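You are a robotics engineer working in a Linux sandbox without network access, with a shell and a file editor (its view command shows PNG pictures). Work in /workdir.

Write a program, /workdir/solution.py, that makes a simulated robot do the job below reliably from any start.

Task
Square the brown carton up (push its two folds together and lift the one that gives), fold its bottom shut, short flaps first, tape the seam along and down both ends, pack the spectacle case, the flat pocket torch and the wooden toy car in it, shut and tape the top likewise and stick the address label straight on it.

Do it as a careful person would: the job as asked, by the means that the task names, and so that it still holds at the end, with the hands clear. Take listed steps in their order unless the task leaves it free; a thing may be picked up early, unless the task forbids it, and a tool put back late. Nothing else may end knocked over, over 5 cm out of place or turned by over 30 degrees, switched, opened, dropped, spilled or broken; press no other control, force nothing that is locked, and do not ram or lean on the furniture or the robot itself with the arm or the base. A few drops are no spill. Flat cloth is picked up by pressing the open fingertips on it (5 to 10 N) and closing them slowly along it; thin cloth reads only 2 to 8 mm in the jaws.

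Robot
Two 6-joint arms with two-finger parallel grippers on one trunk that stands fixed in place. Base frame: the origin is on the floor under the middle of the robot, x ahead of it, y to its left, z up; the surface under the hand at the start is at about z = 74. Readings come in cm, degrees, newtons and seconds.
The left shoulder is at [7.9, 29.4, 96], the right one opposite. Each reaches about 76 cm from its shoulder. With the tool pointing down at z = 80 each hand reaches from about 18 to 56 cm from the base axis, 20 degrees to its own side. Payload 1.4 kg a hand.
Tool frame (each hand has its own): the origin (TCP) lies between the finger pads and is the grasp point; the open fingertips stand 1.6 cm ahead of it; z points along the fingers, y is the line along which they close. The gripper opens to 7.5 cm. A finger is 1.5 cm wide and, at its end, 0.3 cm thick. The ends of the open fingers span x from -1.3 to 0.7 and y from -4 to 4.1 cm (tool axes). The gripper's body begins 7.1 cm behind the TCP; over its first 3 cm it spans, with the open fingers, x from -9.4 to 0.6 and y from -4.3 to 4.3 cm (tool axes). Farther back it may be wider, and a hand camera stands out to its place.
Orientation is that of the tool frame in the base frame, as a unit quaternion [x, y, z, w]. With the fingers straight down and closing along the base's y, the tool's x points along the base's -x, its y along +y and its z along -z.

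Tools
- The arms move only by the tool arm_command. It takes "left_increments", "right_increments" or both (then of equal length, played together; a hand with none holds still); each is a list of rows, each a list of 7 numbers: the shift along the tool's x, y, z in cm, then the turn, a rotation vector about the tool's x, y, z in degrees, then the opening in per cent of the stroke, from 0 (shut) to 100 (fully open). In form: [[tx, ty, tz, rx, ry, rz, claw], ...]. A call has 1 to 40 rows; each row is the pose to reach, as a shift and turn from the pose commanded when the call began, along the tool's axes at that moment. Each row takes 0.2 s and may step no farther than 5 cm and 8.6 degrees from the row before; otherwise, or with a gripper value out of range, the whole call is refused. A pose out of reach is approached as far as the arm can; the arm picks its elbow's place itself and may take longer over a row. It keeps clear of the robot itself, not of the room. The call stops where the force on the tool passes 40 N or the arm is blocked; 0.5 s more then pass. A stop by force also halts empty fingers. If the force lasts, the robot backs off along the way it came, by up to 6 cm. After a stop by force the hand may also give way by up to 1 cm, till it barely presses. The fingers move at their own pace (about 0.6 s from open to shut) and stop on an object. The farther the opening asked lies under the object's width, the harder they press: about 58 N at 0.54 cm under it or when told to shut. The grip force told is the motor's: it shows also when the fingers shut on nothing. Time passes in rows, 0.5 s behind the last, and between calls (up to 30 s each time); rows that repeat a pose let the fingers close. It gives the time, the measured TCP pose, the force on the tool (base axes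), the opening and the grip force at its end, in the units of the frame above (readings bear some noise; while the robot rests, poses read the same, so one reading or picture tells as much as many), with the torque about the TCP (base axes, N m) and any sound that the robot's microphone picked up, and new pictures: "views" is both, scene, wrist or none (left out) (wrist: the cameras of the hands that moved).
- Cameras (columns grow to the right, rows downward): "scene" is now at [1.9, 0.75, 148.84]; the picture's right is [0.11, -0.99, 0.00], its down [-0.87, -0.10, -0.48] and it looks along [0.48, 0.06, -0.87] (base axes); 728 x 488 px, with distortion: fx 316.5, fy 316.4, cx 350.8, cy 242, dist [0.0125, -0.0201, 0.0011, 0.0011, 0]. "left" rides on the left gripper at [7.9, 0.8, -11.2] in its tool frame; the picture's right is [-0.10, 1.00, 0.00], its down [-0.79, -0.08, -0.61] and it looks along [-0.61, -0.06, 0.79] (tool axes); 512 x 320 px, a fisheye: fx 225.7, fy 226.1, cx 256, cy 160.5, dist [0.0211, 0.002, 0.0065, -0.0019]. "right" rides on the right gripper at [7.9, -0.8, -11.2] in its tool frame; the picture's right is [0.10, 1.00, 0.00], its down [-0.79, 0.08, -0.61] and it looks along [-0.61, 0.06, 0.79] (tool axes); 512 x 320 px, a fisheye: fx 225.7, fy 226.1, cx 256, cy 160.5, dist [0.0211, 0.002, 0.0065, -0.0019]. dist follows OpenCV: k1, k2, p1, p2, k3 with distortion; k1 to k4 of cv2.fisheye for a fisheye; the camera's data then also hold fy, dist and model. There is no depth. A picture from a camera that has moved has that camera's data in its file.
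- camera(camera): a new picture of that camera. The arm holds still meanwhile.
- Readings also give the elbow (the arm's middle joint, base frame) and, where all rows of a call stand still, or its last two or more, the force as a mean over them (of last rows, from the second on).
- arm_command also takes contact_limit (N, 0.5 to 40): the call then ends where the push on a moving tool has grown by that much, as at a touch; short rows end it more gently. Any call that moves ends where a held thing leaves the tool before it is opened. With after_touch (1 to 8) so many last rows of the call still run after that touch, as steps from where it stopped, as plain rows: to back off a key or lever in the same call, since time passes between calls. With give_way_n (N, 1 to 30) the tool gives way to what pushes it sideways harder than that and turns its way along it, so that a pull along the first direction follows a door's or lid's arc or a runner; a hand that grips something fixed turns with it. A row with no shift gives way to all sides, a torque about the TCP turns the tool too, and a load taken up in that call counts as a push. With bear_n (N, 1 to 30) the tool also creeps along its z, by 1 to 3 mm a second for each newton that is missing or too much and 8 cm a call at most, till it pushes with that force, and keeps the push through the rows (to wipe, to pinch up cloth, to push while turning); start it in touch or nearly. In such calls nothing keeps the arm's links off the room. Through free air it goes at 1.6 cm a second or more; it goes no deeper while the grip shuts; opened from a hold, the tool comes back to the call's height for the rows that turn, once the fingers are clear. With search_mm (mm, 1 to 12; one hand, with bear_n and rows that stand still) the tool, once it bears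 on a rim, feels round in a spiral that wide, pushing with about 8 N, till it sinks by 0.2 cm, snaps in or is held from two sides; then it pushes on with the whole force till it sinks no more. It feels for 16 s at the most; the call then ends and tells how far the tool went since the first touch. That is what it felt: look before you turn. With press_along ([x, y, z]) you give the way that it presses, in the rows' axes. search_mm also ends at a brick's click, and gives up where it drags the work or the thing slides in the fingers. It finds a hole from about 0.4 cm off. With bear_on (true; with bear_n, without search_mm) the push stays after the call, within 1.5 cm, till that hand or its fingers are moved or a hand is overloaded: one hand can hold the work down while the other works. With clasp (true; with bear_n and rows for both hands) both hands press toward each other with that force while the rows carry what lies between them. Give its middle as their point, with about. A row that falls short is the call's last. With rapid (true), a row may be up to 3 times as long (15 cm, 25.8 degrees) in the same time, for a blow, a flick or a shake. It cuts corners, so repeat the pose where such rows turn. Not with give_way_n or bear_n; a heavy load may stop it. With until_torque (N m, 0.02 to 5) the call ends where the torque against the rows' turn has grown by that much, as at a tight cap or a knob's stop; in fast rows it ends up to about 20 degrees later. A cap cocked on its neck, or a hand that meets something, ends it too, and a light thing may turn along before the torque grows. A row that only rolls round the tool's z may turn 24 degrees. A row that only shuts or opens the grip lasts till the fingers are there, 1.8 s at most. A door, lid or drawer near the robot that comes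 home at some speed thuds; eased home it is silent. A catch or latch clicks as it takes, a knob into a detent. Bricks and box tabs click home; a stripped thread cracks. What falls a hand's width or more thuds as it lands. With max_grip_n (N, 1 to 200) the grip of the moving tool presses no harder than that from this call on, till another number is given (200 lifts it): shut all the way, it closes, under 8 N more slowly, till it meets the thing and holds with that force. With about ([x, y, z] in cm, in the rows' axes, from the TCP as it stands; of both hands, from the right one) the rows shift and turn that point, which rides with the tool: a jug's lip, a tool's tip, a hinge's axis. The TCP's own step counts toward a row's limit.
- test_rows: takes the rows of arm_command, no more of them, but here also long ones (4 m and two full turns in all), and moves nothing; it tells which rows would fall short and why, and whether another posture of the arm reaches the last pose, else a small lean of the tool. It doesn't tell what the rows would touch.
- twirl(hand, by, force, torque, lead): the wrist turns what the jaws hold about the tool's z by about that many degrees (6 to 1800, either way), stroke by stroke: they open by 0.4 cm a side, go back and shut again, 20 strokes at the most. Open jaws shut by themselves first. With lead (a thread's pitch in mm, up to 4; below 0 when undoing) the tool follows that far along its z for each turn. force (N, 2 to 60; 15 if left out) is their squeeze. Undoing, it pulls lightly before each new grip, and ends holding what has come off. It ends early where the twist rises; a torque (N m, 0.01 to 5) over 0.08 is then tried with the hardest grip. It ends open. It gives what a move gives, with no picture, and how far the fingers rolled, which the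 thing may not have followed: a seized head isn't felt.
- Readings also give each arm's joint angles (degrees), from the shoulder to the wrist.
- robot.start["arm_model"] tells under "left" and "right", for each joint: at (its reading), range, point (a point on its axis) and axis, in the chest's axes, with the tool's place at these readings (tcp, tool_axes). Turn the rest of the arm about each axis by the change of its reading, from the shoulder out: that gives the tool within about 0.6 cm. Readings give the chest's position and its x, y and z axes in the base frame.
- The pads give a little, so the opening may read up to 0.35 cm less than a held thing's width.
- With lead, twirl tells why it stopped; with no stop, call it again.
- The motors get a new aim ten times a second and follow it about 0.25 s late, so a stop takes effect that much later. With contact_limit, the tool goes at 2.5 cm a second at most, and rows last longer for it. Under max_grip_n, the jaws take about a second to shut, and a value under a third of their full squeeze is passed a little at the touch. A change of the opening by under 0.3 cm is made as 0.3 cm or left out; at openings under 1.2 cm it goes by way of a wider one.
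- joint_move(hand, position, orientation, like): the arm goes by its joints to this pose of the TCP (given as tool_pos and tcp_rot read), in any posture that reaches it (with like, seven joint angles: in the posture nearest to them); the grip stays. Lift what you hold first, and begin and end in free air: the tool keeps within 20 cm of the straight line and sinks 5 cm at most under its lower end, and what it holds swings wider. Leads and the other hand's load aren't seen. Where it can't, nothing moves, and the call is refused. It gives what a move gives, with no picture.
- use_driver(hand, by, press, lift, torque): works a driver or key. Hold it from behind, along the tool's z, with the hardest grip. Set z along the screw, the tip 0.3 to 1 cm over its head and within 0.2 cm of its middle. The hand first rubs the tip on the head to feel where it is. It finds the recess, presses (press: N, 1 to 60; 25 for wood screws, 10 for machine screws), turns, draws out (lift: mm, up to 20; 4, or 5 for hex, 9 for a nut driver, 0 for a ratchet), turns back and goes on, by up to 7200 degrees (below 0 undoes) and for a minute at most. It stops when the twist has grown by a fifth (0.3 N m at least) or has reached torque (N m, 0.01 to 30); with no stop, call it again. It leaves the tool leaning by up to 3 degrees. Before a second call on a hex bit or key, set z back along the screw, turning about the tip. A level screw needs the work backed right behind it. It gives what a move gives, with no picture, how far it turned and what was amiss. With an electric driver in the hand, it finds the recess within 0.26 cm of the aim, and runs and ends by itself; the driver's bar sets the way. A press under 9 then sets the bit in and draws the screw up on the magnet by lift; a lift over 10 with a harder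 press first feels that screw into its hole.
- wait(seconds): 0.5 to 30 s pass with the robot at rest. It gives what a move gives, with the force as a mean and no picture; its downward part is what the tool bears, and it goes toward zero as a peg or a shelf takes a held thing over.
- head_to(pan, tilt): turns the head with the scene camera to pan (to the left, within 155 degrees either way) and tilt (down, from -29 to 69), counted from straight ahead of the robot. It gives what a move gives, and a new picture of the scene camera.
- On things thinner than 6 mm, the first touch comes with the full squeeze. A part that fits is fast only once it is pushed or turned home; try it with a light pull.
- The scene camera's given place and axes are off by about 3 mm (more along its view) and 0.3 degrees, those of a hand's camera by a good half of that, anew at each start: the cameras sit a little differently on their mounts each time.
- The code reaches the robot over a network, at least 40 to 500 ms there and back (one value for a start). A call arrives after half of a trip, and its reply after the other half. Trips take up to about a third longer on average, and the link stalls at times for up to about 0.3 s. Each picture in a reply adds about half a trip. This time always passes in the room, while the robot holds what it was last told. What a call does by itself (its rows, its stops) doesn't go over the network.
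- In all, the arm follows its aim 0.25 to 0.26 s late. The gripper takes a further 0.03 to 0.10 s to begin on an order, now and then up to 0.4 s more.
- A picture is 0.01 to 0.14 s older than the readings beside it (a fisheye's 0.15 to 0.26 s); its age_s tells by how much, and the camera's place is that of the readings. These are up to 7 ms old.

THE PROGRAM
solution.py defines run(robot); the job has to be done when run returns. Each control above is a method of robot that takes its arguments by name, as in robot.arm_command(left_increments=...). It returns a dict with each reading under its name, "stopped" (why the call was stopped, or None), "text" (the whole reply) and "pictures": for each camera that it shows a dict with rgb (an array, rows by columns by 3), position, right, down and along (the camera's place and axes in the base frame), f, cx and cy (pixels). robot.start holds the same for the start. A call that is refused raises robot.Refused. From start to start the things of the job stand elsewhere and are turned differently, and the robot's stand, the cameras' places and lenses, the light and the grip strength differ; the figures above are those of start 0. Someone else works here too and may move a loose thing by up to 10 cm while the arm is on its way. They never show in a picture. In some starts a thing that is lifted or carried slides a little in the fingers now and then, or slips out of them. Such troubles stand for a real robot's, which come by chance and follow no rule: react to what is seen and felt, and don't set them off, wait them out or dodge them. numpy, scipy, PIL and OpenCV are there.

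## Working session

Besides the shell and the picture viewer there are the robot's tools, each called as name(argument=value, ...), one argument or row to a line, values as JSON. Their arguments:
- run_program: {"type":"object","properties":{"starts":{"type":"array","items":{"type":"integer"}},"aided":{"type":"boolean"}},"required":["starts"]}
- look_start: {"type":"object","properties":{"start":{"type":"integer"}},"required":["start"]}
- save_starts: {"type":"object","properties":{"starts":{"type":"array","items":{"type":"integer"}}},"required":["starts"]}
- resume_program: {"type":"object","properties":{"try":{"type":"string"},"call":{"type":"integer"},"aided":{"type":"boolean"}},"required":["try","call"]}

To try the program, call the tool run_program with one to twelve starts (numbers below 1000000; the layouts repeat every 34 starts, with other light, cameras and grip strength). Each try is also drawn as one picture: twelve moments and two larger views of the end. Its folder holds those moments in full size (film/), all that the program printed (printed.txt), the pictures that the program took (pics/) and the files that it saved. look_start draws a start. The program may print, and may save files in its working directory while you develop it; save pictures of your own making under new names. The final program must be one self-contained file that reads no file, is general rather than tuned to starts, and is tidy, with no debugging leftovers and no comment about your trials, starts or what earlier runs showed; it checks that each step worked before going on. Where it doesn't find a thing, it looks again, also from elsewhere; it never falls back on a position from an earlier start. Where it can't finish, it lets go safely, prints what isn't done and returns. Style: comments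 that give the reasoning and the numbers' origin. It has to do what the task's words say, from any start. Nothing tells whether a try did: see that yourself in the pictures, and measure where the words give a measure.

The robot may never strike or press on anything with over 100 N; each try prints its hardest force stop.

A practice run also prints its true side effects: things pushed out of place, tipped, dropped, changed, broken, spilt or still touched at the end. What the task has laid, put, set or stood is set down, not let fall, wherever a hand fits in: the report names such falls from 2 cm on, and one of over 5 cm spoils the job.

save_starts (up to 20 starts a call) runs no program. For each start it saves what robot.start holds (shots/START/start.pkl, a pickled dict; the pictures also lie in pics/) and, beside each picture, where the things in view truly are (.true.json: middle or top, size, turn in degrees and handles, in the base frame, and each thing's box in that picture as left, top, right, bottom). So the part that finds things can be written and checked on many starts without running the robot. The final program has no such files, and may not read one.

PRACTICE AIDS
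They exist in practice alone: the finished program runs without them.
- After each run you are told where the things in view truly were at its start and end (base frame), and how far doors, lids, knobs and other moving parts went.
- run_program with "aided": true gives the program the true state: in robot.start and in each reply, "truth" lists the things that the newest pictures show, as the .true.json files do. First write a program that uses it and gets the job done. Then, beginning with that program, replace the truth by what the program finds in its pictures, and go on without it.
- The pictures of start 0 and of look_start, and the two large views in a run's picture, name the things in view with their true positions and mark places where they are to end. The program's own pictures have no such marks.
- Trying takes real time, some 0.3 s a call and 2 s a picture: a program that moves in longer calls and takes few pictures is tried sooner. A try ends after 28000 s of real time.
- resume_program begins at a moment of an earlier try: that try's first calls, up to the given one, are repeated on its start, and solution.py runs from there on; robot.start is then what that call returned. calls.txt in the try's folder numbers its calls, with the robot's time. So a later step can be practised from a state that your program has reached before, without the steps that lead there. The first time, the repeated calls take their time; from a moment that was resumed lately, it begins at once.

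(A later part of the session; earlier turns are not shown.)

run_program(
  starts=[283,284,285,286,287,288,289,290,291,292],
)

```text
start 283: the program ran to its end; ended at 1244 s after 523 calls; force stops 0; side effects: lost car was dropped, not set down; wooden toy car was let fall 8 cm into its place; picture: runs/104_start283/film.png
truly, at the start (base frame, cm): brown carton middle [52.8, -18.8, 74.2], turned -109.0 degrees; spectacle case middle [57.5, 23.6, 75.7], turned -140.0 degrees; brown carton inside top [48.6, -17.3, 82.3], turned -109.0 degrees; flat pocket torch middle [56.9, 3.1, 75.5], turned -132.0 degrees; wooden toy car middle [42.5, 4.0, 75.9], turned -7.0 degrees; address label middle [71.8, 14.6, 81.5], turned -69.0 degrees; brown carton back bottom flap middle [39.0, -30.9, 75.1], turned to 0.0 degrees (shut 90.0, open 0.0); brown carton front bottom flap middle [44.1, -15.8, 74.2], turned to 0.0 degrees (shut 90.0, open 0.0); brown carton left bottom flap middle [45.5, -13.1, 74.8], turned to 0.0 degrees (shut 90.0, open 0.0); brown carton right bottom flap middle [38.4, -33.9, 74.5], turned to -0.0 degrees (shut 90.0, open 0.0); brown carton back wall middle [47.6, -33.9, 75.1], turned to 178.0 degrees (shut 90.0, open 0.0); brown carton left wall middle [53.8, -15.9, 74.8], turned to 2.0 degrees (shut 90.0, open 0.0); brown carton left top flap middle [62.0, -18.8, 74.8], turned to 0.0 degrees (shut 90.0, open 0.0); brown carton back top flap middle [56.2, -36.9, 75.1], turned to 0.0 degrees (shut 90.0, open 0.0); brown carton front top flap middle [61.4, -21.7, 74.2], turned to 0.0 degrees (shut 90.0, open 0.0)
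truly, at the end (base frame, cm): brown carton middle [54.9, -18.9, 79.2], turned -59.0 degrees; spectacle case middle [44.7, -24.7, 76.4], turned 122.0 degrees; brown carton inside top [47.9, -23.1, 74.8], turned -59.0 degrees; flat pocket torch middle [45.2, -24.6, 79.6], turned 122.0 degrees; wooden toy car middle [40.1, 3.8, 76.3], turned -104.0 degrees; address label middle [71.8, 14.6, 81.5], turned -69.0 degrees; brown carton back top flap middle [39.8, -27.9, 88.2], turned to -17.2 degrees (shut 90.0, open 0.0)
truly, parts that move: brown carton back bottom flap turns from 90 (shut) to 0 (open) degrees: 0 at the start, -4.2 to 90.3 on the way, 90.1 at the end; brown carton front bottom flap turns from 90 (shut) to 0 (open) degrees: 0 at the start, -37.6 to 90.3 on the way, 90.1 at the end; brown carton left bottom flap turns from 90 (shut) to 0 (open) degrees: 0 at the start, 0 to 94.3 on the way, 89.8 at the end; brown carton right bottom flap turns from 90 (shut) to 0 (open) degrees: -0 at the start, -3.4 to 126.8 on the way, 89.8 at the end; brown carton back wall turns from 90 (shut) to 0 (open) degrees: 178 at the start, 48 to 178 on the way, 90.1 at the end; brown carton left wall turns from 90 (shut) to 0 (open) degrees: 2 at the start, 2 to 132 on the way, 89.9 at the end; brown carton left top flap turns from 90 (shut) to 0 (open) degrees: 0 at the start, 0 to 0 on the way, -0 at the end; brown carton back top flap turns from 90 (shut) to 0 (open) degrees: 0 at the start, -38.2 to 4.7 on the way, -17.2 at the end
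Trouble: cannot find the wooden toy car
Trouble: cannot find the wooden toy car
Trouble: cannot find the wooden toy car
Trouble: cannot find the wooden toy car
Trouble: cannot find the wooden toy car
Not done: pack the goods; fold the top shut; tape the top; stick the label on

start 284: the program ran to its end; ended at 270 s after 144 calls; force stops 0; side effects: none; picture: runs/104_start284/film.png
truly, at the start (base frame, cm): brown carton middle [34.3, -13.2, 74.2], turned -73.0 degrees; spectacle case middle [32.4, 22.1, 75.7], turned 146.0 degrees; brown carton inside top [30.0, -14.4, 82.3], turned -73.0 degrees; flat pocket torch middle [46.6, 5.8, 75.5], turned 14.0 degrees; wooden toy car middle [46.5, 17.5, 75.9], turned 98.0 degrees; address label middle [61.7, 6.5, 81.5], turned -76.0 degrees; brown carton left wall middle [33.4, -10.3, 74.8], turned to 2.0 degrees (shut 90.0, open 0.0); brown carton back wall middle [38.9, -28.5, 75.1], turned to 178.0 degrees (shut 90.0, open 0.0); brown carton front top flap middle [43.1, -10.5, 74.2], turned to 0.0 degrees (shut 90.0, open 0.0); brown carton left top flap middle [41.8, -7.8, 74.8], turned to 0.0 degrees (shut 90.0, open 0.0); brown carton front bottom flap middle [25.6, -15.8, 74.2], turned to 0.0 degrees (shut 90.0, open 0.0); brown carton left bottom flap middle [25.1, -12.8, 74.8], turned to 0.0 degrees (shut 90.0, open 0.0); brown carton back top flap middle [47.6, -25.8, 75.1], turned to 0.0 degrees (shut 90.0, open 0.0); brown carton back bottom flap middle [30.1, -31.1, 75.1], turned to 0.0 degrees (shut 90.0, open 0.0); carton leaflet middle [63.9, -29.6, 87.3], turned -89.0 degrees; label feeder middle [64.2, 7.1, 77.7], turned -76.0 degrees
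truly, at the end (base frame, cm): brown carton middle [40.7, -0.5, 74.2], turned -115.0 degrees; spectacle case middle [32.4, 22.1, 75.7], turned 146.0 degrees; flat pocket torch middle [55.2, 21.3, 75.5], turned 63.0 degrees; wooden toy car middle [46.4, 24.1, 75.9], turned -117.0 degrees; address label middle [61.7, 6.5, 81.5], turned -76.0 degrees; blue tape gun middle [38.8, -63.7, 76.9], turned -7.0 degrees
truly, parts that move: brown carton left wall turns from 90 (shut) to 0 (open) degrees: 2 at the start, 2 to 118.5 on the way, 53.4 at the end; brown carton back wall turns from 90 (shut) to 0 (open) degrees: 178 at the start, 61.5 to 178 on the way, 126.6 at the end; brown carton front top flap turns from 90 (shut) to 0 (open) degrees: 0 at the start, 0 to 0 on the way, 0 at the end; brown carton left top flap turns from 90 (shut) to 0 (open) degrees: 0 at the start, 0 to 5.3 on the way, 1.4 at the end; brown carton front bottom flap turns from 90 (shut) to 0 (open) degrees: 0 at the start, 0 to 0 on the way, 0 at the end; brown carton left bottom flap turns from 90 (shut) to 0 (open) degrees: 0 at the start, 0 to 0 on the way, 0 at the end; brown carton back top flap turns from 90 (shut) to 0 (open) degrees: 0 at the start, -0.7 to 0 on the way, -0.7 at the end; brown carton back bottom flap turns from 90 (shut) to 0 (open) degrees: 0 at the start, 0 to 0 on the way, 0 at the end
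Trouble: found no way to stand the carton up
Trouble: found no way to stand the carton up
Trouble: found no way to stand the carton up
Trouble: found no way to stand the carton up
Trouble: found no way to stand the carton up
Not done: square the carton up; fold the bottom shut; tape the bottom; turn the carton over; pack the goods; fold the top shut; tape the top; stick the label on

start 285: the program ran to its end; ended at 1634 s after 708 calls; force stops 0; side effects: none; picture: runs/104_start285/film.png
truly, at the start (base frame, cm): brown carton middle [51.9, -23.3, 74.2], turned -87.0 degrees; spectacle case middle [39.9, 17.3, 75.7], turned -148.0 degrees; brown carton inside top [47.5, -23.6, 82.3], turned -87.0 degrees; flat pocket torch middle [54.3, -2.6, 75.5], turned 120.0 degrees; wooden toy car middle [38.7, 2.8, 75.9], turned 25.0 degrees; address label middle [66.5, 3.0, 81.5], turned -90.0 degrees; brown carton left bottom flap middle [43.0, -20.8, 74.8], turned to 0.0 degrees (shut 90.0, open 0.0); brown carton front bottom flap middle [42.8, -23.9, 74.2], turned to 0.0 degrees (shut 90.0, open 0.0); brown carton left wall middle [51.7, -20.3, 74.8], turned to 2.0 degrees (shut 90.0, open 0.0); brown carton back bottom flap middle [43.7, -39.8, 75.1], turned to 0.0 degrees (shut 90.0, open 0.0); brown carton back wall middle [52.8, -39.3, 75.1], turned to 178.0 degrees (shut 90.0, open 0.0); brown carton left top flap middle [60.5, -19.8, 74.8], turned to 0.0 degrees (shut 90.0, open 0.0); brown carton front top flap middle [61.0, -22.8, 74.2], turned to 0.0 degrees (shut 90.0, open 0.0); brown carton back top flap middle [62.0, -38.8, 75.1], turned to 0.0 degrees (shut 90.0, open 0.0)
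truly, at the end (base frame, cm): brown carton middle [49.6, -13.1, 79.2], turned -51.0 degrees; address label middle [45.2, -16.3, 84.5], turned -141.0 degrees
truly, parts that move: brown carton left bottom flap turns from 90 (shut) to 0 (open) degrees: 0 at the start, 0 to 94.5 on the way, 89.7 at the end; brown carton front bottom flap turns from 90 (shut) to 0 (open) degrees: 0 at the start, -38.8 to 90.3 on the way, 89.9 at the end; brown carton left wall turns from 90 (shut) to 0 (open) degrees: 2 at the start, 2 to 132.5 on the way, 89.8 at the end; brown carton back bottom flap turns from 90 (shut) to 0 (open) degrees: 0 at the start, -3.7 to 90.1 on the way, 89.9 at the end; brown carton back wall turns from 90 (shut) to 0 (open) degrees: 178 at the start, 47.5 to 178 on the way, 90.2 at the end; brown carton left top flap turns from 90 (shut) to 0 (open) degrees: 0 at the start, -0.1 to 92.2 on the way, 89.8 at the end; brown carton front top flap turns from 90 (shut) to 0 (open) degrees: 0 at the start, -35.5 to 90.3 on the way, 90 at the end; brown carton back top flap turns from 90 (shut) to 0 (open) degrees: 0 at the start, -37.7 to 90.3 on the way, 90.1 at the end
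The carton is packed, taped and labelled.

start 286: the program ran to its end; ended at 2108 s after 980 calls; force stops 1, the hardest at 53 N; side effects: none; picture: runs/104_start286/film.png
truly, at the start (base frame, cm): brown carton middle [50.5, -13.2, 74.2], turned -97.0 degrees; spectacle case middle [51.3, 35.7, 75.7], turned 123.0 degrees; brown carton inside top [46.1, -12.7, 82.3], turned -97.0 degrees; flat pocket torch middle [54.3, 10.9, 75.5], turned 149.0 degrees; wooden toy car middle [41.7, 20.2, 75.9], turned -150.0 degrees; address label middle [67.0, 25.5, 81.5], turned -74.0 degrees; brown carton left bottom flap middle [42.2, -9.2, 74.8], turned to 0.0 degrees (shut 90.0, open 0.0); brown carton front bottom flap middle [41.5, -12.1, 74.2], turned to 0.0 degrees (shut 90.0, open 0.0); brown carton back bottom flap middle [39.6, -28.0, 75.1], turned to 0.0 degrees (shut 90.0, open 0.0); brown carton left wall middle [50.9, -10.2, 74.8], turned to 2.0 degrees (shut 90.0, open 0.0); brown carton right bottom flap middle [39.6, -31.0, 74.5], turned to -0.0 degrees (shut 90.0, open 0.0); brown carton back wall middle [48.6, -29.1, 75.1], turned to 178.0 degrees (shut 90.0, open 0.0); brown carton left top flap middle [59.6, -11.3, 74.8], turned to 0.0 degrees (shut 90.0, open 0.0); brown carton front top flap middle [59.6, -14.3, 74.2], turned to 0.0 degrees (shut 90.0, open 0.0)
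truly, at the end (base frame, cm): brown carton middle [50.2, -13.9, 79.4], turned -45.0 degrees; address label middle [68.3, 28.0, 81.5], turned -112.0 degrees
truly, parts that move: brown carton left bottom flap turns from 90 (shut) to 0 (open) degrees: 0 at the start, -0.6 to 105.8 on the way, 89.7 at the end; brown carton front bottom flap turns from 90 (shut) to 0 (open) degrees: 0 at the start, -37 to 90.3 on the way, 88.6 at the end; brown carton back bottom flap turns from 90 (shut) to 0 (open) degrees: 0 at the start, -10.1 to 90.3 on the way, 89.3 at the end; brown carton left wall turns from 90 (shut) to 0 (open) degrees: 2 at the start, 2 to 131.6 on the way, 89.3 at the end; brown carton right bottom flap turns from 90 (shut) to 0 (open) degrees: -0 at the start, -0.1 to 112.5 on the way, 89.7 at the end; brown carton back wall turns from 90 (shut) to 0 (open) degrees: 178 at the start, 48.4 to 178 on the way, 90.7 at the end; brown carton left top flap turns from 90 (shut) to 0 (open) degrees: 0 at the start, -0.7 to 98.4 on the way, 89.9 at the end; brown carton front top flap turns from 90 (shut) to 0 (open) degrees: 0 at the start, -40.6 to 90.3 on the way, 90.2 at the end
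Trouble: cannot get hold of the flat pocket torch
Trouble: a move was stopped in row 1 (left hand): the force on the tool passed its limit at 53 N (the readings are from after the stop); the commanded pose is now the measured one
Trouble: the label does not show on the carton
Trouble: the label does not show on the carton
Trouble: the label does not show on the carton
Trouble: the label does not show on the carton
Not done: stick the label on

start 287: the program ran to its end; ended at 1702 s after 714 calls; force stops 0; side effects: none; picture: runs/104_start287/film.png
truly, at the start (base frame, cm): brown carton middle [40.9, -22.9, 74.2], turned -110.0 degrees; spectacle case middle [40.4, 19.1, 75.7], turned -177.0 degrees; brown carton inside top [36.7, -21.4, 82.3], turned -110.0 degrees; flat pocket torch middle [43.7, 1.4, 75.5], turned -75.0 degrees; wooden toy car middle [32.6, 1.7, 75.9], turned -12.0 degrees; address label middle [65.7, -5.1, 81.5], turned -72.0 degrees; brown carton front bottom flap middle [32.3, -19.8, 74.2], turned to 0.0 degrees (shut 90.0, open 0.0); brown carton left bottom flap middle [33.7, -17.1, 74.8], turned to 0.0 degrees (shut 90.0, open 0.0); brown carton left wall middle [41.9, -20.0, 74.8], turned to 2.0 degrees (shut 90.0, open 0.0); brown carton back bottom flap middle [26.9, -34.9, 75.1], turned to 0.0 degrees (shut 90.0, open 0.0); brown carton back wall middle [35.5, -37.9, 75.1], turned to 178.0 degrees (shut 90.0, open 0.0); brown carton left top flap middle [50.1, -23.0, 74.8], turned to 0.0 degrees (shut 90.0, open 0.0); brown carton front top flap middle [49.5, -25.9, 74.2], turned to 0.0 degrees (shut 90.0, open 0.0); brown carton back top flap middle [44.1, -41.0, 75.1], turned to 0.0 degrees (shut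 90.0, open 0.0); label feeder middle [68.2, -4.3, 77.7], turned -72.0 degrees
truly, at the end (base frame, cm): brown carton middle [45.8, -20.9, 79.2], turned -48.0 degrees; address label middle [41.7, -23.8, 84.5], turned -137.0 degrees; brown carton back wall middle [33.7, -31.9, 79.2], turned to 90.1 degrees (shut 90.0, open 0.0); brown carton back top flap middle [36.7, -29.2, 84.3], turned to 90.2 degrees (shut 90.0, open 0.0)
truly, parts that move: brown carton front bottom flap turns from 90 (shut) to 0 (open) degrees: 0 at the start, -40.1 to 90.3 on the way, 89.9 at the end; brown carton left bottom flap turns from 90 (shut) to 0 (open) degrees: 0 at the start, 0 to 93.4 on the way, 89.7 at the end; brown carton left wall turns from 90 (shut) to 0 (open) degrees: 2 at the start, 2 to 134.4 on the way, 89.9 at the end; brown carton back bottom flap turns from 90 (shut) to 0 (open) degrees: 0 at the start, -11.5 to 90.3 on the way, 89.9 at the end; brown carton back wall turns from 90 (shut) to 0 (open) degrees: 178 at the start, 45.6 to 178 on the way, 90.1 at the end; brown carton left top flap turns from 90 (shut) to 0 (open) degrees: 0 at the start, -0.5 to 91 on the way, 89.9 at the end; brown carton front top flap turns from 90 (shut) to 0 (open) degrees: 0 at the start, -32.2 to 90.3 on the way, 90.1 at the end; brown carton back top flap turns from 90 (shut) to 0 (open) degrees: 0 at the start, -38.3 to 90.3 on the way, 90.2 at the end
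The carton is packed, taped and labelled.

start 288: the program ran to its end; ended at 1810 s after 756 calls; force stops 0; side effects: none; picture: runs/104_start288/film.png
truly, at the start (base frame, cm): spectacle case middle [53.8, 17.9, 75.7], turned -160.0 degrees; brown carton inside top [50.8, -22.1, 82.3], turned -103.0 degrees; flat pocket torch middle [59.7, 0.1, 75.5], turned -79.0 degrees; wooden toy car middle [46.6, -2.5, 75.9], turned -172.0 degrees; address label middle [75.8, -6.2, 81.5], turned -89.0 degrees; brown carton front bottom flap middle [46.2, -21.1, 74.2], turned to 0.0 degrees (shut 90.0, open 0.0); brown carton left bottom flap middle [47.2, -18.2, 74.8], turned to 0.0 degrees (shut 90.0, open 0.0); brown carton back bottom flap middle [42.7, -36.7, 75.1], turned to 0.0 degrees (shut 90.0, open 0.0); brown carton right bottom flap middle [42.5, -39.7, 74.5], turned to -0.0 degrees (shut 90.0, open 0.0); brown carton left wall middle [55.8, -20.1, 74.8], turned to 2.0 degrees (shut 90.0, open 0.0); brown carton back wall middle [51.6, -38.7, 75.1], turned to 178.0 degrees (shut 90.0, open 0.0); brown carton left top flap middle [64.3, -22.0, 74.8], turned to 0.0 degrees (shut 90.0, open 0.0); brown carton front top flap middle [64.0, -25.1, 74.2], turned to 0.0 degrees (shut 90.0, open 0.0); brown carton back top flap middle [60.6, -40.7, 75.1], turned to 0.0 degrees (shut 90.0, open 0.0)
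truly, at the end (base frame, cm): brown carton middle [52.3, -13.8, 79.2], turned -48.0 degrees; address label middle [48.1, -16.7, 84.5], turned -140.0 degrees
truly, parts that move: brown carton front bottom flap turns from 90 (shut) to 0 (open) degrees: 0 at the start, -39.1 to 90.3 on the way, 89.9 at the end; brown carton left bottom flap turns from 90 (shut) to 0 (open) degrees: 0 at the start, -3.9 to 90 on the way, 89.7 at the end; brown carton back bottom flap turns from 90 (shut) to 0 (open) degrees: 0 at the start, -5.8 to 90.3 on the way, 89.9 at the end; brown carton right bottom flap turns from 90 (shut) to 0 (open) degrees: -0 at the start, -0 to 110 on the way, 89.7 at the end; brown carton left wall turns from 90 (shut) to 0 (open) degrees: 2 at the start, 2 to 129.2 on the way, 90.3 at the end; brown carton back wall turns from 90 (shut) to 0 (open) degrees: 178 at the start, 50.8 to 178 on the way, 89.7 at the end; brown carton left top flap turns from 90 (shut) to 0 (open) degrees: 0 at the start, -2.1 to 90 on the way, 89.9 at the end; brown carton front top flap turns from 90 (shut) to 0 (open) degrees: 0 at the start, -39.8 to 90.3 on the way, 90 at the end
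The carton is packed, taped and labelled.

start 289: the program ran to its end; ended at 1647 s after 749 calls; force stops 0; side effects: none; picture: runs/104_start289/film.png
truly, at the start (base frame, cm): brown carton middle [38.9, -14.5, 74.2], turned -73.0 degrees; spectacle case middle [38.2, 25.8, 75.7], turned -132.0 degrees; brown carton inside top [34.6, -15.8, 82.3], turned -73.0 degrees; flat pocket torch middle [45.1, 8.0, 75.5], turned 57.0 degrees; wooden toy car middle [31.4, 5.1, 75.9], turned -76.0 degrees; address label middle [54.1, 25.2, 81.5], turned -127.0 degrees; brown carton left bottom flap middle [29.6, -14.2, 74.8], turned to 0.0 degrees (shut 90.0, open 0.0); brown carton front bottom flap middle [30.1, -17.2, 74.2], turned to 0.0 degrees (shut 90.0, open 0.0); brown carton left wall middle [38.0, -11.6, 74.8], turned to 2.0 degrees (shut 90.0, open 0.0); brown carton left top flap middle [46.4, -9.1, 74.8], turned to 0.0 degrees (shut 90.0, open 0.0); brown carton back bottom flap middle [34.7, -32.5, 75.1], turned to 0.0 degrees (shut 90.0, open 0.0); brown carton front top flap middle [47.6, -11.9, 74.2], turned to 0.0 degrees (shut 90.0, open 0.0); brown carton back wall middle [43.5, -29.8, 75.1], turned to 178.0 degrees (shut 90.0, open 0.0); brown carton back top flap middle [52.2, -27.2, 75.1], turned to 0.0 degrees (shut 90.0, open 0.0); label feeder middle [56.1, 23.6, 77.7], turned -127.0 degrees
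truly, at the end (base frame, cm): brown carton middle [49.9, -14.4, 79.2], turned -52.0 degrees; address label middle [46.0, -16.5, 84.5], turned -142.0 degrees; blue tape gun middle [43.7, -52.5, 76.9], turned 5.0 degrees
truly, parts that move: brown carton left bottom flap turns from 90 (shut) to 0 (open) degrees: 0 at the start, 0 to 97.1 on the way, 89.7 at the end; brown carton front bottom flap turns from 90 (shut) to 0 (open) degrees: 0 at the start, -39.4 to 90.3 on the way, 89.9 at the end; brown carton left wall turns from 90 (shut) to 0 (open) degrees: 2 at the start, 2 to 132.2 on the way, 89.9 at the end; brown carton left top flap turns from 90 (shut) to 0 (open) degrees: 0 at the start, -0.7 to 95.9 on the way, 89.9 at the end; brown carton back bottom flap turns from 90 (shut) to 0 (open) degrees: 0 at the start, -15.2 to 90.3 on the way, 90 at the end; brown carton front top flap turns from 90 (shut) to 0 (open) degrees: 0 at the start, -31.4 to 90.3 on the way, 90.1 at the end; brown carton back wall turns from 90 (shut) to 0 (open) degrees: 178 at the start, 47.8 to 178 on the way, 90.1 at the end; brown carton back top flap turns from 90 (shut) to 0 (open) degrees: 0 at the start, -38.4 to 90.3 on the way, 90.2 at the end
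The carton is packed, taped and labelled.

start 290: the program ran to its end; ended at 1841 s after 783 calls; force stops 0; side effects: none; picture: runs/104_start290/film.png
truly, at the start (base frame, cm): spectacle case middle [55.4, 18.2, 75.7], turned 170.0 degrees; brown carton inside top [47.5, -17.6, 82.3], turned -79.0 degrees; flat pocket torch middle [50.6, 5.7, 75.5], turned 97.0 degrees; wooden toy car middle [38.0, 15.9, 75.9], turned 63.0 degrees; address label middle [73.9, 8.9, 81.5], turned -121.0 degrees; brown carton left bottom flap middle [42.7, -15.5, 74.8], turned to 0.0 degrees (shut 90.0, open 0.0); brown carton front bottom flap middle [42.9, -18.5, 74.2], turned to 0.0 degrees (shut 90.0, open 0.0); brown carton back bottom flap middle [45.8, -34.2, 75.1], turned to 0.0 degrees (shut 90.0, open 0.0); brown carton left wall middle [51.3, -13.8, 74.8], turned to 2.0 degrees (shut 90.0, open 0.0); brown carton back wall middle [54.8, -32.5, 75.1], turned to 178.0 degrees (shut 90.0, open 0.0); brown carton left top flap middle [59.9, -12.2, 74.8], turned to 0.0 degrees (shut 90.0, open 0.0); brown carton front top flap middle [60.8, -15.1, 74.2], turned to 0.0 degrees (shut 90.0, open 0.0); brown carton back top flap middle [63.8, -30.8, 75.1], turned to 0.0 degrees (shut 90.0, open 0.0)
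truly, at the end (base frame, cm): brown carton middle [51.7, -13.5, 79.2], turned -49.0 degrees; address label middle [48.2, -16.4, 84.5], turned -139.0 degrees
truly, parts that move: brown carton left bottom flap turns from 90 (shut) to 0 (open) degrees: 0 at the start, -1.4 to 91.1 on the way, 89.7 at the end; brown carton front bottom flap turns from 90 (shut) to 0 (open) degrees: 0 at the start, -37.4 to 90.3 on the way, 90 at the end; brown carton back bottom flap turns from 90 (shut) to 0 (open) degrees: 0 at the start, -17.2 to 90.3 on the way, 90 at the end; brown carton left wall turns from 90 (shut) to 0 (open) degrees: 2 at the start, 2 to 129.5 on the way, 89.8 at the end; brown carton back wall turns from 90 (shut) to 0 (open) degrees: 178 at the start, 50.5 to 178 on the way, 90.2 at the end; brown carton left top flap turns from 90 (shut) to 0 (open) degrees: 0 at the start, -0.9 to 91.8 on the way, 89.9 at the end; brown carton front top flap turns from 90 (shut) to 0 (open) degrees: 0 at the start, -36.9 to 90.3 on the way, 90.1 at the end; brown carton back top flap turns from 90 (shut) to 0 (open) degrees: 0 at the start, -37.2 to 90.3 on the way, 90.2 at the end
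The carton is packed, taped and labelled.

start 291: the program ran to its end; ended at 1737 s after 832 calls; force stops 0; side effects: none; picture: runs/104_start291/film.png
truly, at the start (base frame, cm): brown carton middle [41.9, -10.3, 74.2], turned -64.0 degrees; spectacle case middle [46.7, 39.5, 75.7], turned 26.0 degrees; brown carton inside top [37.9, -12.3, 82.3], turned -64.0 degrees; flat pocket torch middle [44.6, 9.3, 75.5], turned -173.0 degrees; wooden toy car middle [47.4, 21.2, 75.9], turned 9.0 degrees; address label middle [63.9, 18.1, 81.5], turned -112.0 degrees; brown carton left bottom flap middle [32.8, -11.5, 74.8], turned to 0.0 degrees (shut 90.0, open 0.0); brown carton front bottom flap middle [33.7, -14.3, 74.2], turned to 0.0 degrees (shut 90.0, open 0.0); brown carton left wall middle [40.6, -7.6, 74.8], turned to 2.0 degrees (shut 90.0, open 0.0); brown carton left top flap middle [48.4, -3.7, 74.8], turned to 0.0 degrees (shut 90.0, open 0.0); brown carton front top flap middle [50.1, -6.2, 74.2], turned to 0.0 degrees (shut 90.0, open 0.0); brown carton back bottom flap middle [40.8, -28.7, 75.1], turned to 0.0 degrees (shut 90.0, open 0.0); label feeder middle [66.3, 17.2, 77.7], turned -112.0 degrees; brown carton back wall middle [49.0, -24.6, 75.1], turned to 178.0 degrees (shut 90.0, open 0.0); brown carton back top flap middle [57.2, -20.6, 75.1], turned to 0.0 degrees (shut 90.0, open 0.0)
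truly, at the end (base frame, cm): brown carton middle [48.5, -12.7, 79.2], turned -50.0 degrees; address label middle [45.8, -17.2, 84.5], turned -139.0 degrees
truly, parts that move: brown carton left bottom flap turns from 90 (shut) to 0 (open) degrees: 0 at the start, -0.5 to 103.7 on the way, 89.7 at the end; brown carton front bottom flap turns from 90 (shut) to 0 (open) degrees: 0 at the start, -37.8 to 90.3 on the way, 89.9 at the end; brown carton left wall turns from 90 (shut) to 0 (open) degrees: 2 at the start, 2 to 130.4 on the way, 89.8 at the end; brown carton left top flap turns from 90 (shut) to 0 (open) degrees: 0 at the start, -0.7 to 90 on the way, 90 at the end; brown carton front top flap turns from 90 (shut) to 0 (open) degrees: 0 at the start, -35.9 to 90.3 on the way, 90.1 at the end; brown carton back bottom flap turns from 90 (shut) to 0 (open) degrees: 0 at the start, -14.5 to 90.3 on the way, 89.9 at the end; brown carton back wall turns from 90 (shut) to 0 (open) degrees: 178 at the start, 49.6 to 178 on the way, 90.2 at the end; brown carton back top flap turns from 90 (shut) to 0 (open) degrees: 0 at the start, -38.4 to 90.3 on the way, 90.2 at the end
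The carton is packed, taped and labelled.

start 292: the program ran to its end; ended at 1769 s after 821 calls; force stops 0; side effects: none; picture: runs/104_start292/film.png
truly, at the start (base frame, cm): brown carton middle [47.2, -10.7, 74.2], turned -68.0 degrees; spectacle case middle [44.3, 32.7, 75.7], turned 171.0 degrees; brown carton inside top [43.0, -12.4, 82.3], turned -68.0 degrees; flat pocket torch middle [54.4, 11.1, 75.5], turned 143.0 degrees; wooden toy car middle [40.5, 12.3, 75.9], turned 93.0 degrees; address label middle [67.2, 21.6, 81.5], turned -82.0 degrees; brown carton left bottom flap middle [37.9, -11.2, 74.8], turned to 0.0 degrees (shut 90.0, open 0.0); brown carton front bottom flap middle [38.7, -14.2, 74.2], turned to 0.0 degrees (shut 90.0, open 0.0); brown carton left wall middle [46.0, -7.9, 74.8], turned to 2.0 degrees (shut 90.0, open 0.0); brown carton back bottom flap middle [44.8, -29.0, 75.1], turned to 0.0 degrees (shut 90.0, open 0.0); brown carton left top flap middle [54.1, -4.6, 74.8], turned to 0.0 degrees (shut 90.0, open 0.0); brown carton back wall middle [53.3, -25.5, 75.1], turned to 178.0 degrees (shut 90.0, open 0.0); brown carton front top flap middle [55.6, -7.2, 74.2], turned to 0.0 degrees (shut 90.0, open 0.0); brown carton back top flap middle [61.7, -22.0, 75.1], turned to 0.0 degrees (shut 90.0, open 0.0)
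truly, at the end (base frame, cm): brown carton middle [50.6, -12.8, 79.2], turned -45.0 degrees; address label middle [47.2, -16.4, 84.5], turned -134.0 degrees
truly, parts that move: brown carton left bottom flap turns from 90 (shut) to 0 (open) degrees: 0 at the start, -0.3 to 98.8 on the way, 89.7 at the end; brown carton front bottom flap turns from 90 (shut) to 0 (open) degrees: 0 at the start, -35.7 to 90.3 on the way, 90 at the end; brown carton left wall turns from 90 (shut) to 0 (open) degrees: 2 at the start, 2 to 130.2 on the way, 89.9 at the end; brown carton back bottom flap turns from 90 (shut) to 0 (open) degrees: 0 at the start, -14.6 to 90.3 on the way, 90 at the end; brown carton left top flap turns from 90 (shut) to 0 (open) degrees: 0 at the start, -1.1 to 92.1 on the way, 90 at the end; brown carton back wall turns from 90 (shut) to 0 (open) degrees: 178 at the start, 49.8 to 178 on the way, 90.1 at the end; brown carton front top flap turns from 90 (shut) to 0 (open) degrees: 0 at the start, -39.3 to 90.3 on the way, 90.2 at the end; brown carton back top flap turns from 90 (shut) to 0 (open) degrees: 0 at the start, -38.1 to 90.3 on the way, 90.3 at the end
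The carton is packed, taped and labelled.
```

```bash
cd /workdir; for s in 283 284 286; do ls runs/104_start$s/pics | grep png | tail -42 | tr '\n' ' '; echo; echo; done; cat src/steps6.py; sed -n '/^def find_good/,/^def /p' src/see.py
```

```text
448_right.png 458_scene.png 467_scene.png 469_right.png 475_scene.png 485_right.png 488_left.png 494_scene.png 503_scene.png 505_right.png 515_scene.png 516_scene.png 517_scene.png 518_scene.png 519_scene.png 520_scene.png 521_scene.png 522_scene.png 523_scene.png 524_scene.png 525_scene.png 526_scene.png 527_scene.png 528_scene.png 529_scene.png 530_scene.png 531_scene.png 532_scene.png 533_scene.png 534_scene.png 535_scene.png 536_scene.png 537_scene.png 538_scene.png 539_scene.png 540_scene.png 541_scene.png 542_scene.png 543_scene.png 544_scene.png 546_right.png 557_scene.png 

000_left.png 000_right.png 000_scene.png 004_scene.png 007_right.png 012_left.png 014_left.png 021_scene.png 032_scene.png 036_scene.png 078_scene.png 082_scene.png 085_left.png 093_scene.png 103_scene.png 106_scene.png 157_scene.png 160_scene.png 161_scene.png 162_scene.png 163_scene.png 164_scene.png 165_scene.png 166_scene.png 167_scene.png 

816_scene.png 819_right.png 827_scene.png 830_left.png 834_scene.png 835_scene.png 836_scene.png 839_scene.png 854_scene.png 864_scene.png 889_scene.png 890_scene.png 891_scene.png 893_scene.png 912_scene.png 913_scene.png 914_scene.png 916_scene.png 929_scene.png 932_scene.png 935_scene.png 936_scene.png 937_scene.png 938_scene.png 940_scene.png 950_scene.png 953_scene.png 956_scene.png 957_scene.png 958_scene.png 959_scene.png 961_scene.png 973_scene.png 976_scene.png 979_scene.png 980_scene.png 981_scene.png 982_scene.png 984_scene.png 993_scene.png 996_scene.png 999_scene.png 



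# ---------------------------------------------------------------- the label
LABEL_HELD = vec(-4.3, 0, 0)  # the finger ends 1 cm short of the feeder's lip
LABEL_ASIDE = 3.3  # from the seam, so that the label lies on one flap as on the leaflet


def label_grip(flip, slant, pitch=0):
    """The jaws over and under the end of the label that juts out."""
    return tip_at(LABEL_HELD, rot(Y, pitch) @ frame(heading(slant), y=flip * Z))


def label_place(carton):
    return carton.T @ pose([0, LABEL_ASIDE, HEIGHT / 2 + CARD])


def laying(place, flip, slant, pitch):
    """The hand comes down till the label, drooping head first, has slid out flat. The lower finger stays clear of the top."""
    return [shifted(place @ label_grip(flip, slant, pitch), up * Z) for up in (10, 4, 1.0)]


def label_plan(job, carton):
    """At the feeder the forearm is low, so it has to keep well clear of the carton."""
    label, place = job.places["label"], label_place(carton)

    def way(flip, slant, taking, pitch):
        T = label @ label_grip(flip, slant, taking)
        peeling = [shifted(T, -4 * label[:3, 0]), shifted(T, 0.6 * Z), shifted(T, 7 * Z + label[:3, 0])]
        return peeling + laying(place, flip, slant, pitch)

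    around = job.blocks["label"][:1] + [Block(carton.T, vec(LENGTH, WIDTH, HEIGHT) + 4)]
    return job.choose("left", way, [(1, -1), (0, -15, 15, -30, 30), (0, 10, 20, 30), (20, 26, 32)], opening=[OPEN] * 2 + [0] * 4,
                      cost=lambda flip, slant, taking, pitch: 0.03 * (abs(slant) + taking + pitch - 20), enough=2.0,
                      skip=["label", "carton"], work=[around] * 3 + [carton.blocks()] * 3)


def labelling_place(job):
    """The nearest place for the carton that leaves the left hand room at the feeder."""
    best = (label_plan(job, job.carton).score + 0.5, job.carton.T)
    moves = itertools.product((-8, -6, -4, 0, 4), (-17, -14, -10, -6, 0, 6), (0, -13, -25))
    for x, y, yaw in sorted(moves, key=lambda move: np.linalg.norm(move * vec(1, 1, 0.5)))[1:]:
        carton = job.carton.moved(vec(x, y, 0), yaw)
        free = min(room(filled(carton.hull()), job.others("carton")), job.inside_edge(corners(carton.hull()[0])) + 4)
        if best[0] < 0 and free > 1.5:
            score = label_plan(job, carton).score
            if score > best[0] and slide_plan(job, carton).score > -1.5:
                best = (score, carton.T)
    return best[1]


def see_label(job, place):
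    """Where the label lies on the carton, from its white part between the head and the end that may still be held up."""
    sight = job.look()
    white = ~grown(~grown(sight.mask("grey") & (sight.light > 0.1), 2), 2)
    score = np.where(white, 1.0, np.where(sight.mask("card", "tape"), -1.0, 0.0))
    flat = sight.draw([prism(place @ pose(5 * X), oblong(14, 18), 0, 0)]) > 0

    def solids(x, y, yaw):
        return [prism(place @ pose([x, y, 0], rot(Z, yaw)) @ pose(-0.9 * X), oblong(LABEL[0] - 1.8, LABEL[1]), 0, 0)]

    (x, y, yaw), share, against = sight.fit(score * flat, solids, [(0, y, 0) for y in (-2, 0, 2)], (1.5, 1.5, 8))
    if TRACE or KEEP.get("label"): print("   label %.1f %.1f %.1f" % (x, y, yaw), round(share, 2), round(against, 2), true_label(job))
    return place @ pose([x, y, 0], rot(Z, yaw)) if share > 0.25 and against < 0.1 else None


def feel_feeder(job, T, forward):
    """The label juts out by only 2.4 cm, and eye and hand together may be as far off. So the lower finger feels for the
    feeder's front, under the lip. Gives the pose with the finger ends 0.8 cm short of that lip, which is as deep."""
    T = job.ahead("left", T)
    gone = 1.8 + OPEN / 2 * abs(T[:3, 1] @ forward) - 0.75 * abs(T[:3, 0] @ forward)
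    job.move("left", shifted(T, (gone - 2.3) * forward), step=1)
    tip, force = job.tip("left"), job.force("left")
    farther = (job.feel(["left"], forward, 6, farthest=5.2)["left"] - tip) @ forward - 2.3
    met = farther < 2 or (force - job.force("left")) @ forward >= 6
    if TRACE: print("   feeder %.1f" % farther, met)
    return shifted(T, (farther * met + 0.2) * forward)


@again_if_missed
def take_label(job):
    """Peels the label off its feeder."""
    job.search("label")
    slide_to(job, labelling_place(job), 1.5, 10)
    job.park("right")
    label, plan = job.places["label"], feasible(label_plan(job, job.carton), "reach the label")
    job.opening["left"] = OPEN
    job.travel("left", plan.way[0])
    if job.find("label", job.look()) and differ(job.places["label"], label, 1.2, 6):
        raise Missed("the label has moved")
    job.settle({"left": plan.way[0]}, turn=True)
    grip = feel_feeder(job, plan.way[1], label[:3, 0])
    for back in np.arange(0, 2.5, 0.6):
        job.move("left", shifted(grip, -back * label[:3, 0]), step=0.7, hold=1)
        job.jaws("left", 0)
        if job.width("left") < 0.15:
            job.label_grip = plan.choice[0], plan.choice[1], plan.choice[3]
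            return job.move("left", shifted(job.aim["left"], (plan.way[2] - plan.way[1])[:3, 3]), step=0.8)
        # They have the lip between them. Opened wide, they would pull the sticky label down.
        job.jaws("left", job.width("left") + 0.8)
    job.move("left", shifted(grip, -6 * label[:3, 0]), step=0.7)
    raise Failed("cannot get hold of the label")


def lay_label(job):
    """Holds the label flat on the carton, where it slides freely till it is pressed, and puts it straight by sight."""
    if not job.label_grip or job.find("label", job.look()):
        take_label(job)
    flip, slant, pitch = job.label_grip
    job.load["left"] = Block(inv(label_grip(flip, slant)) @ pose([1, 0, -1.5]), (9, LABEL[1], 3)).balls()
    job.travel("left", laying(label_place(job.carton), flip, slant, pitch)[0], 0.75)
    job.load["left"] = job.load["left"][:0]
    place = aim = label_place(see_again(job))
    for _ in range(3):
        over, near, low = laying(aim, flip, slant, pitch)
        job.move("left", job.ahead("left", near), step=1.5, turn=4)
        job.move("left", job.ahead("left", low), step=0.7)
        seen = see_label(job, place)
        if seen is None:
            job.move("left", over)
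            raise Failed("the label does not show on the carton")
        if not differ(seen, place, 1.2, 2.5):
            break
        job.move("left", job.ahead("left", near), step=1)
        aim = place @ inv(seen) @ aim
    else:
        job.move("left", job.ahead("left", laying(aim, flip, slant, pitch)[2]), step=0.7, turn=3)


def stick_label(job):
    """The right hand presses the label's head on before the left one lets go, and then all of it, from head to tail.
    It dabs, since rubbing drags the carton along, and the left hand steadies the carton by the near flap."""
    if not job.label_laid:
        lay_label(job)
    carton, place = job.carton, label_place(job.carton)
    bounds = [apply(place, [x, y, 0]) for x, y in ((3.5, 0), (5, 2.5), (5, -2.5), (-5, -2.5), (-5, 2.5))]
    dabs = [apply(place, [x, y, 0]) for i, x in enumerate(np.linspace(5.2, -5.2, 17)) for y in [(0,), (2.5, -2.5)][i % 2]]
    corner = apply(carton.T, [-7.5, -4.5, HEIGHT / 2 + CARD])
    pin = feasible(job.choose("left", lambda pitch, swing: come_down(pointing(corner, pitch, bearing(carton.seam) + swing)),
                              [(25, 35, 45), (-15, 0, 15, 30)], opening=0, skip=["carton"], work=[carton.blocks()] * 2,
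                              cost=lambda pitch, swing: 0.03 * abs(pitch - 35) + 0.02 * abs(swing), enough=2.0),
                   "hold the carton").way

    def way(*slope):
        return [pointing(p, *slope) for p in [bounds[0] + 5 * Z, *bounds]]

    mates = [job.body("left")] * 2 + job.shapes("left", pin[1:], 0) * (len(bounds) - 1)
    plan = feasible(job.choose("right", way, [(80, 70, 60, 50), range(-60, 101, 20), (0, 90, -90, 180)], opening=0,
                               cost=lambda pitch, azimuth, roll: 0.02 * (80 - pitch), enough=2.5, mates=mates,
                               skip=["carton"], work=[carton.blocks()] * len(mates)), "press the label on")
    job.opening["right"] = 0
    job.travel("right", plan.way[0])
    job.move("right", job.ahead("right", shifted(plan.way[1], 1.5 * Z)), step=1)
    job.feel(["right"], -Z, 4, 0.25)
    if job.label_grip:
        job.label_grip, job.label_laid = None, True
        job.jaws("left", 1.2)
        job.move("left", *[shifted(job.aim["left"], -back * place[:3, 0] + up * Z) for back, up in ((4, 0.4), (7, 5))], step=1)
    job.opening["left"] = 0
    job.travel("left", pin[0])
    job.press("left", pin[1], -18 * Z)
    pressed = shifted(job.aim["right"], -bounds[0])
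    job.move("right", shifted(job.aim["right"], 1.2 * Z))
    job.move("right", *[shifted(pressed, p + up * Z) for p in dabs for up in (1.2, 1.2, 0.4, -0.3, -0.3, 1.2)])
    job.move("right", shifted(job.aim["right"], 5 * Z))
    job.move("left", pin[0], step=1.2)
    job.park(*HANDS)
    place = label_place(see_again(job))
    seen = see_label(job, place)
    if seen is None or differ(seen, place, 3, 5):
        raise Failed("the label is not straight on the carton")
def find_good(name, sight, allowed):
    """A car that has fallen on its side is narrower and taller, and its wooden wheels cover much of its paint."""
    paint = sight.mask(GOODS[name][0]) & allowed
    ways = [(paint, partial(good_solids, name))]
    if name == "wooden toy car":
        wheels = sight.mask("card", "tape") & allowed & grown(paint, 25 if sight.fisheye else 9)
        ways.append((paint | wheels, lambda T: [prism(T, oblong(8.4, 2.2), 0.8, 4.2)]))
    for mask, solids in ways:
        # The highlights, which are as pale as the table, and the torch's lens are filled in.
        own = binary_fill_holes(~grown(~grown(mask, 3), 3))
        seeds = sight.blobs(own, TABLE + 2, 12)
        T = sight.search(own * 1.0 - (sight.mask("table") & ~own), solids, seeds, range(0, 180, 15), 0.45)
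        if T is not None and paint[sight.draw(solids(T)) > 0].mean() > 0.2:
            return T
    return None


# The tape gun's frame has its origin in the roller, x from the handle toward the roller, y to the side
# of the roll, and z along the roller. Sizes from the pictures.
ROLLER, ROLL, ROLL_RADIUS, HANDLE_Y, GUN_HALF = 1.2, vec(-10.45, 5.75, 0), 5.3, 3.2, 2.9
GUN_WEIGHT, GUN_MIDDLE = 4.5, vec(-13, 4.5, 0)


def gun_solids(G):
```

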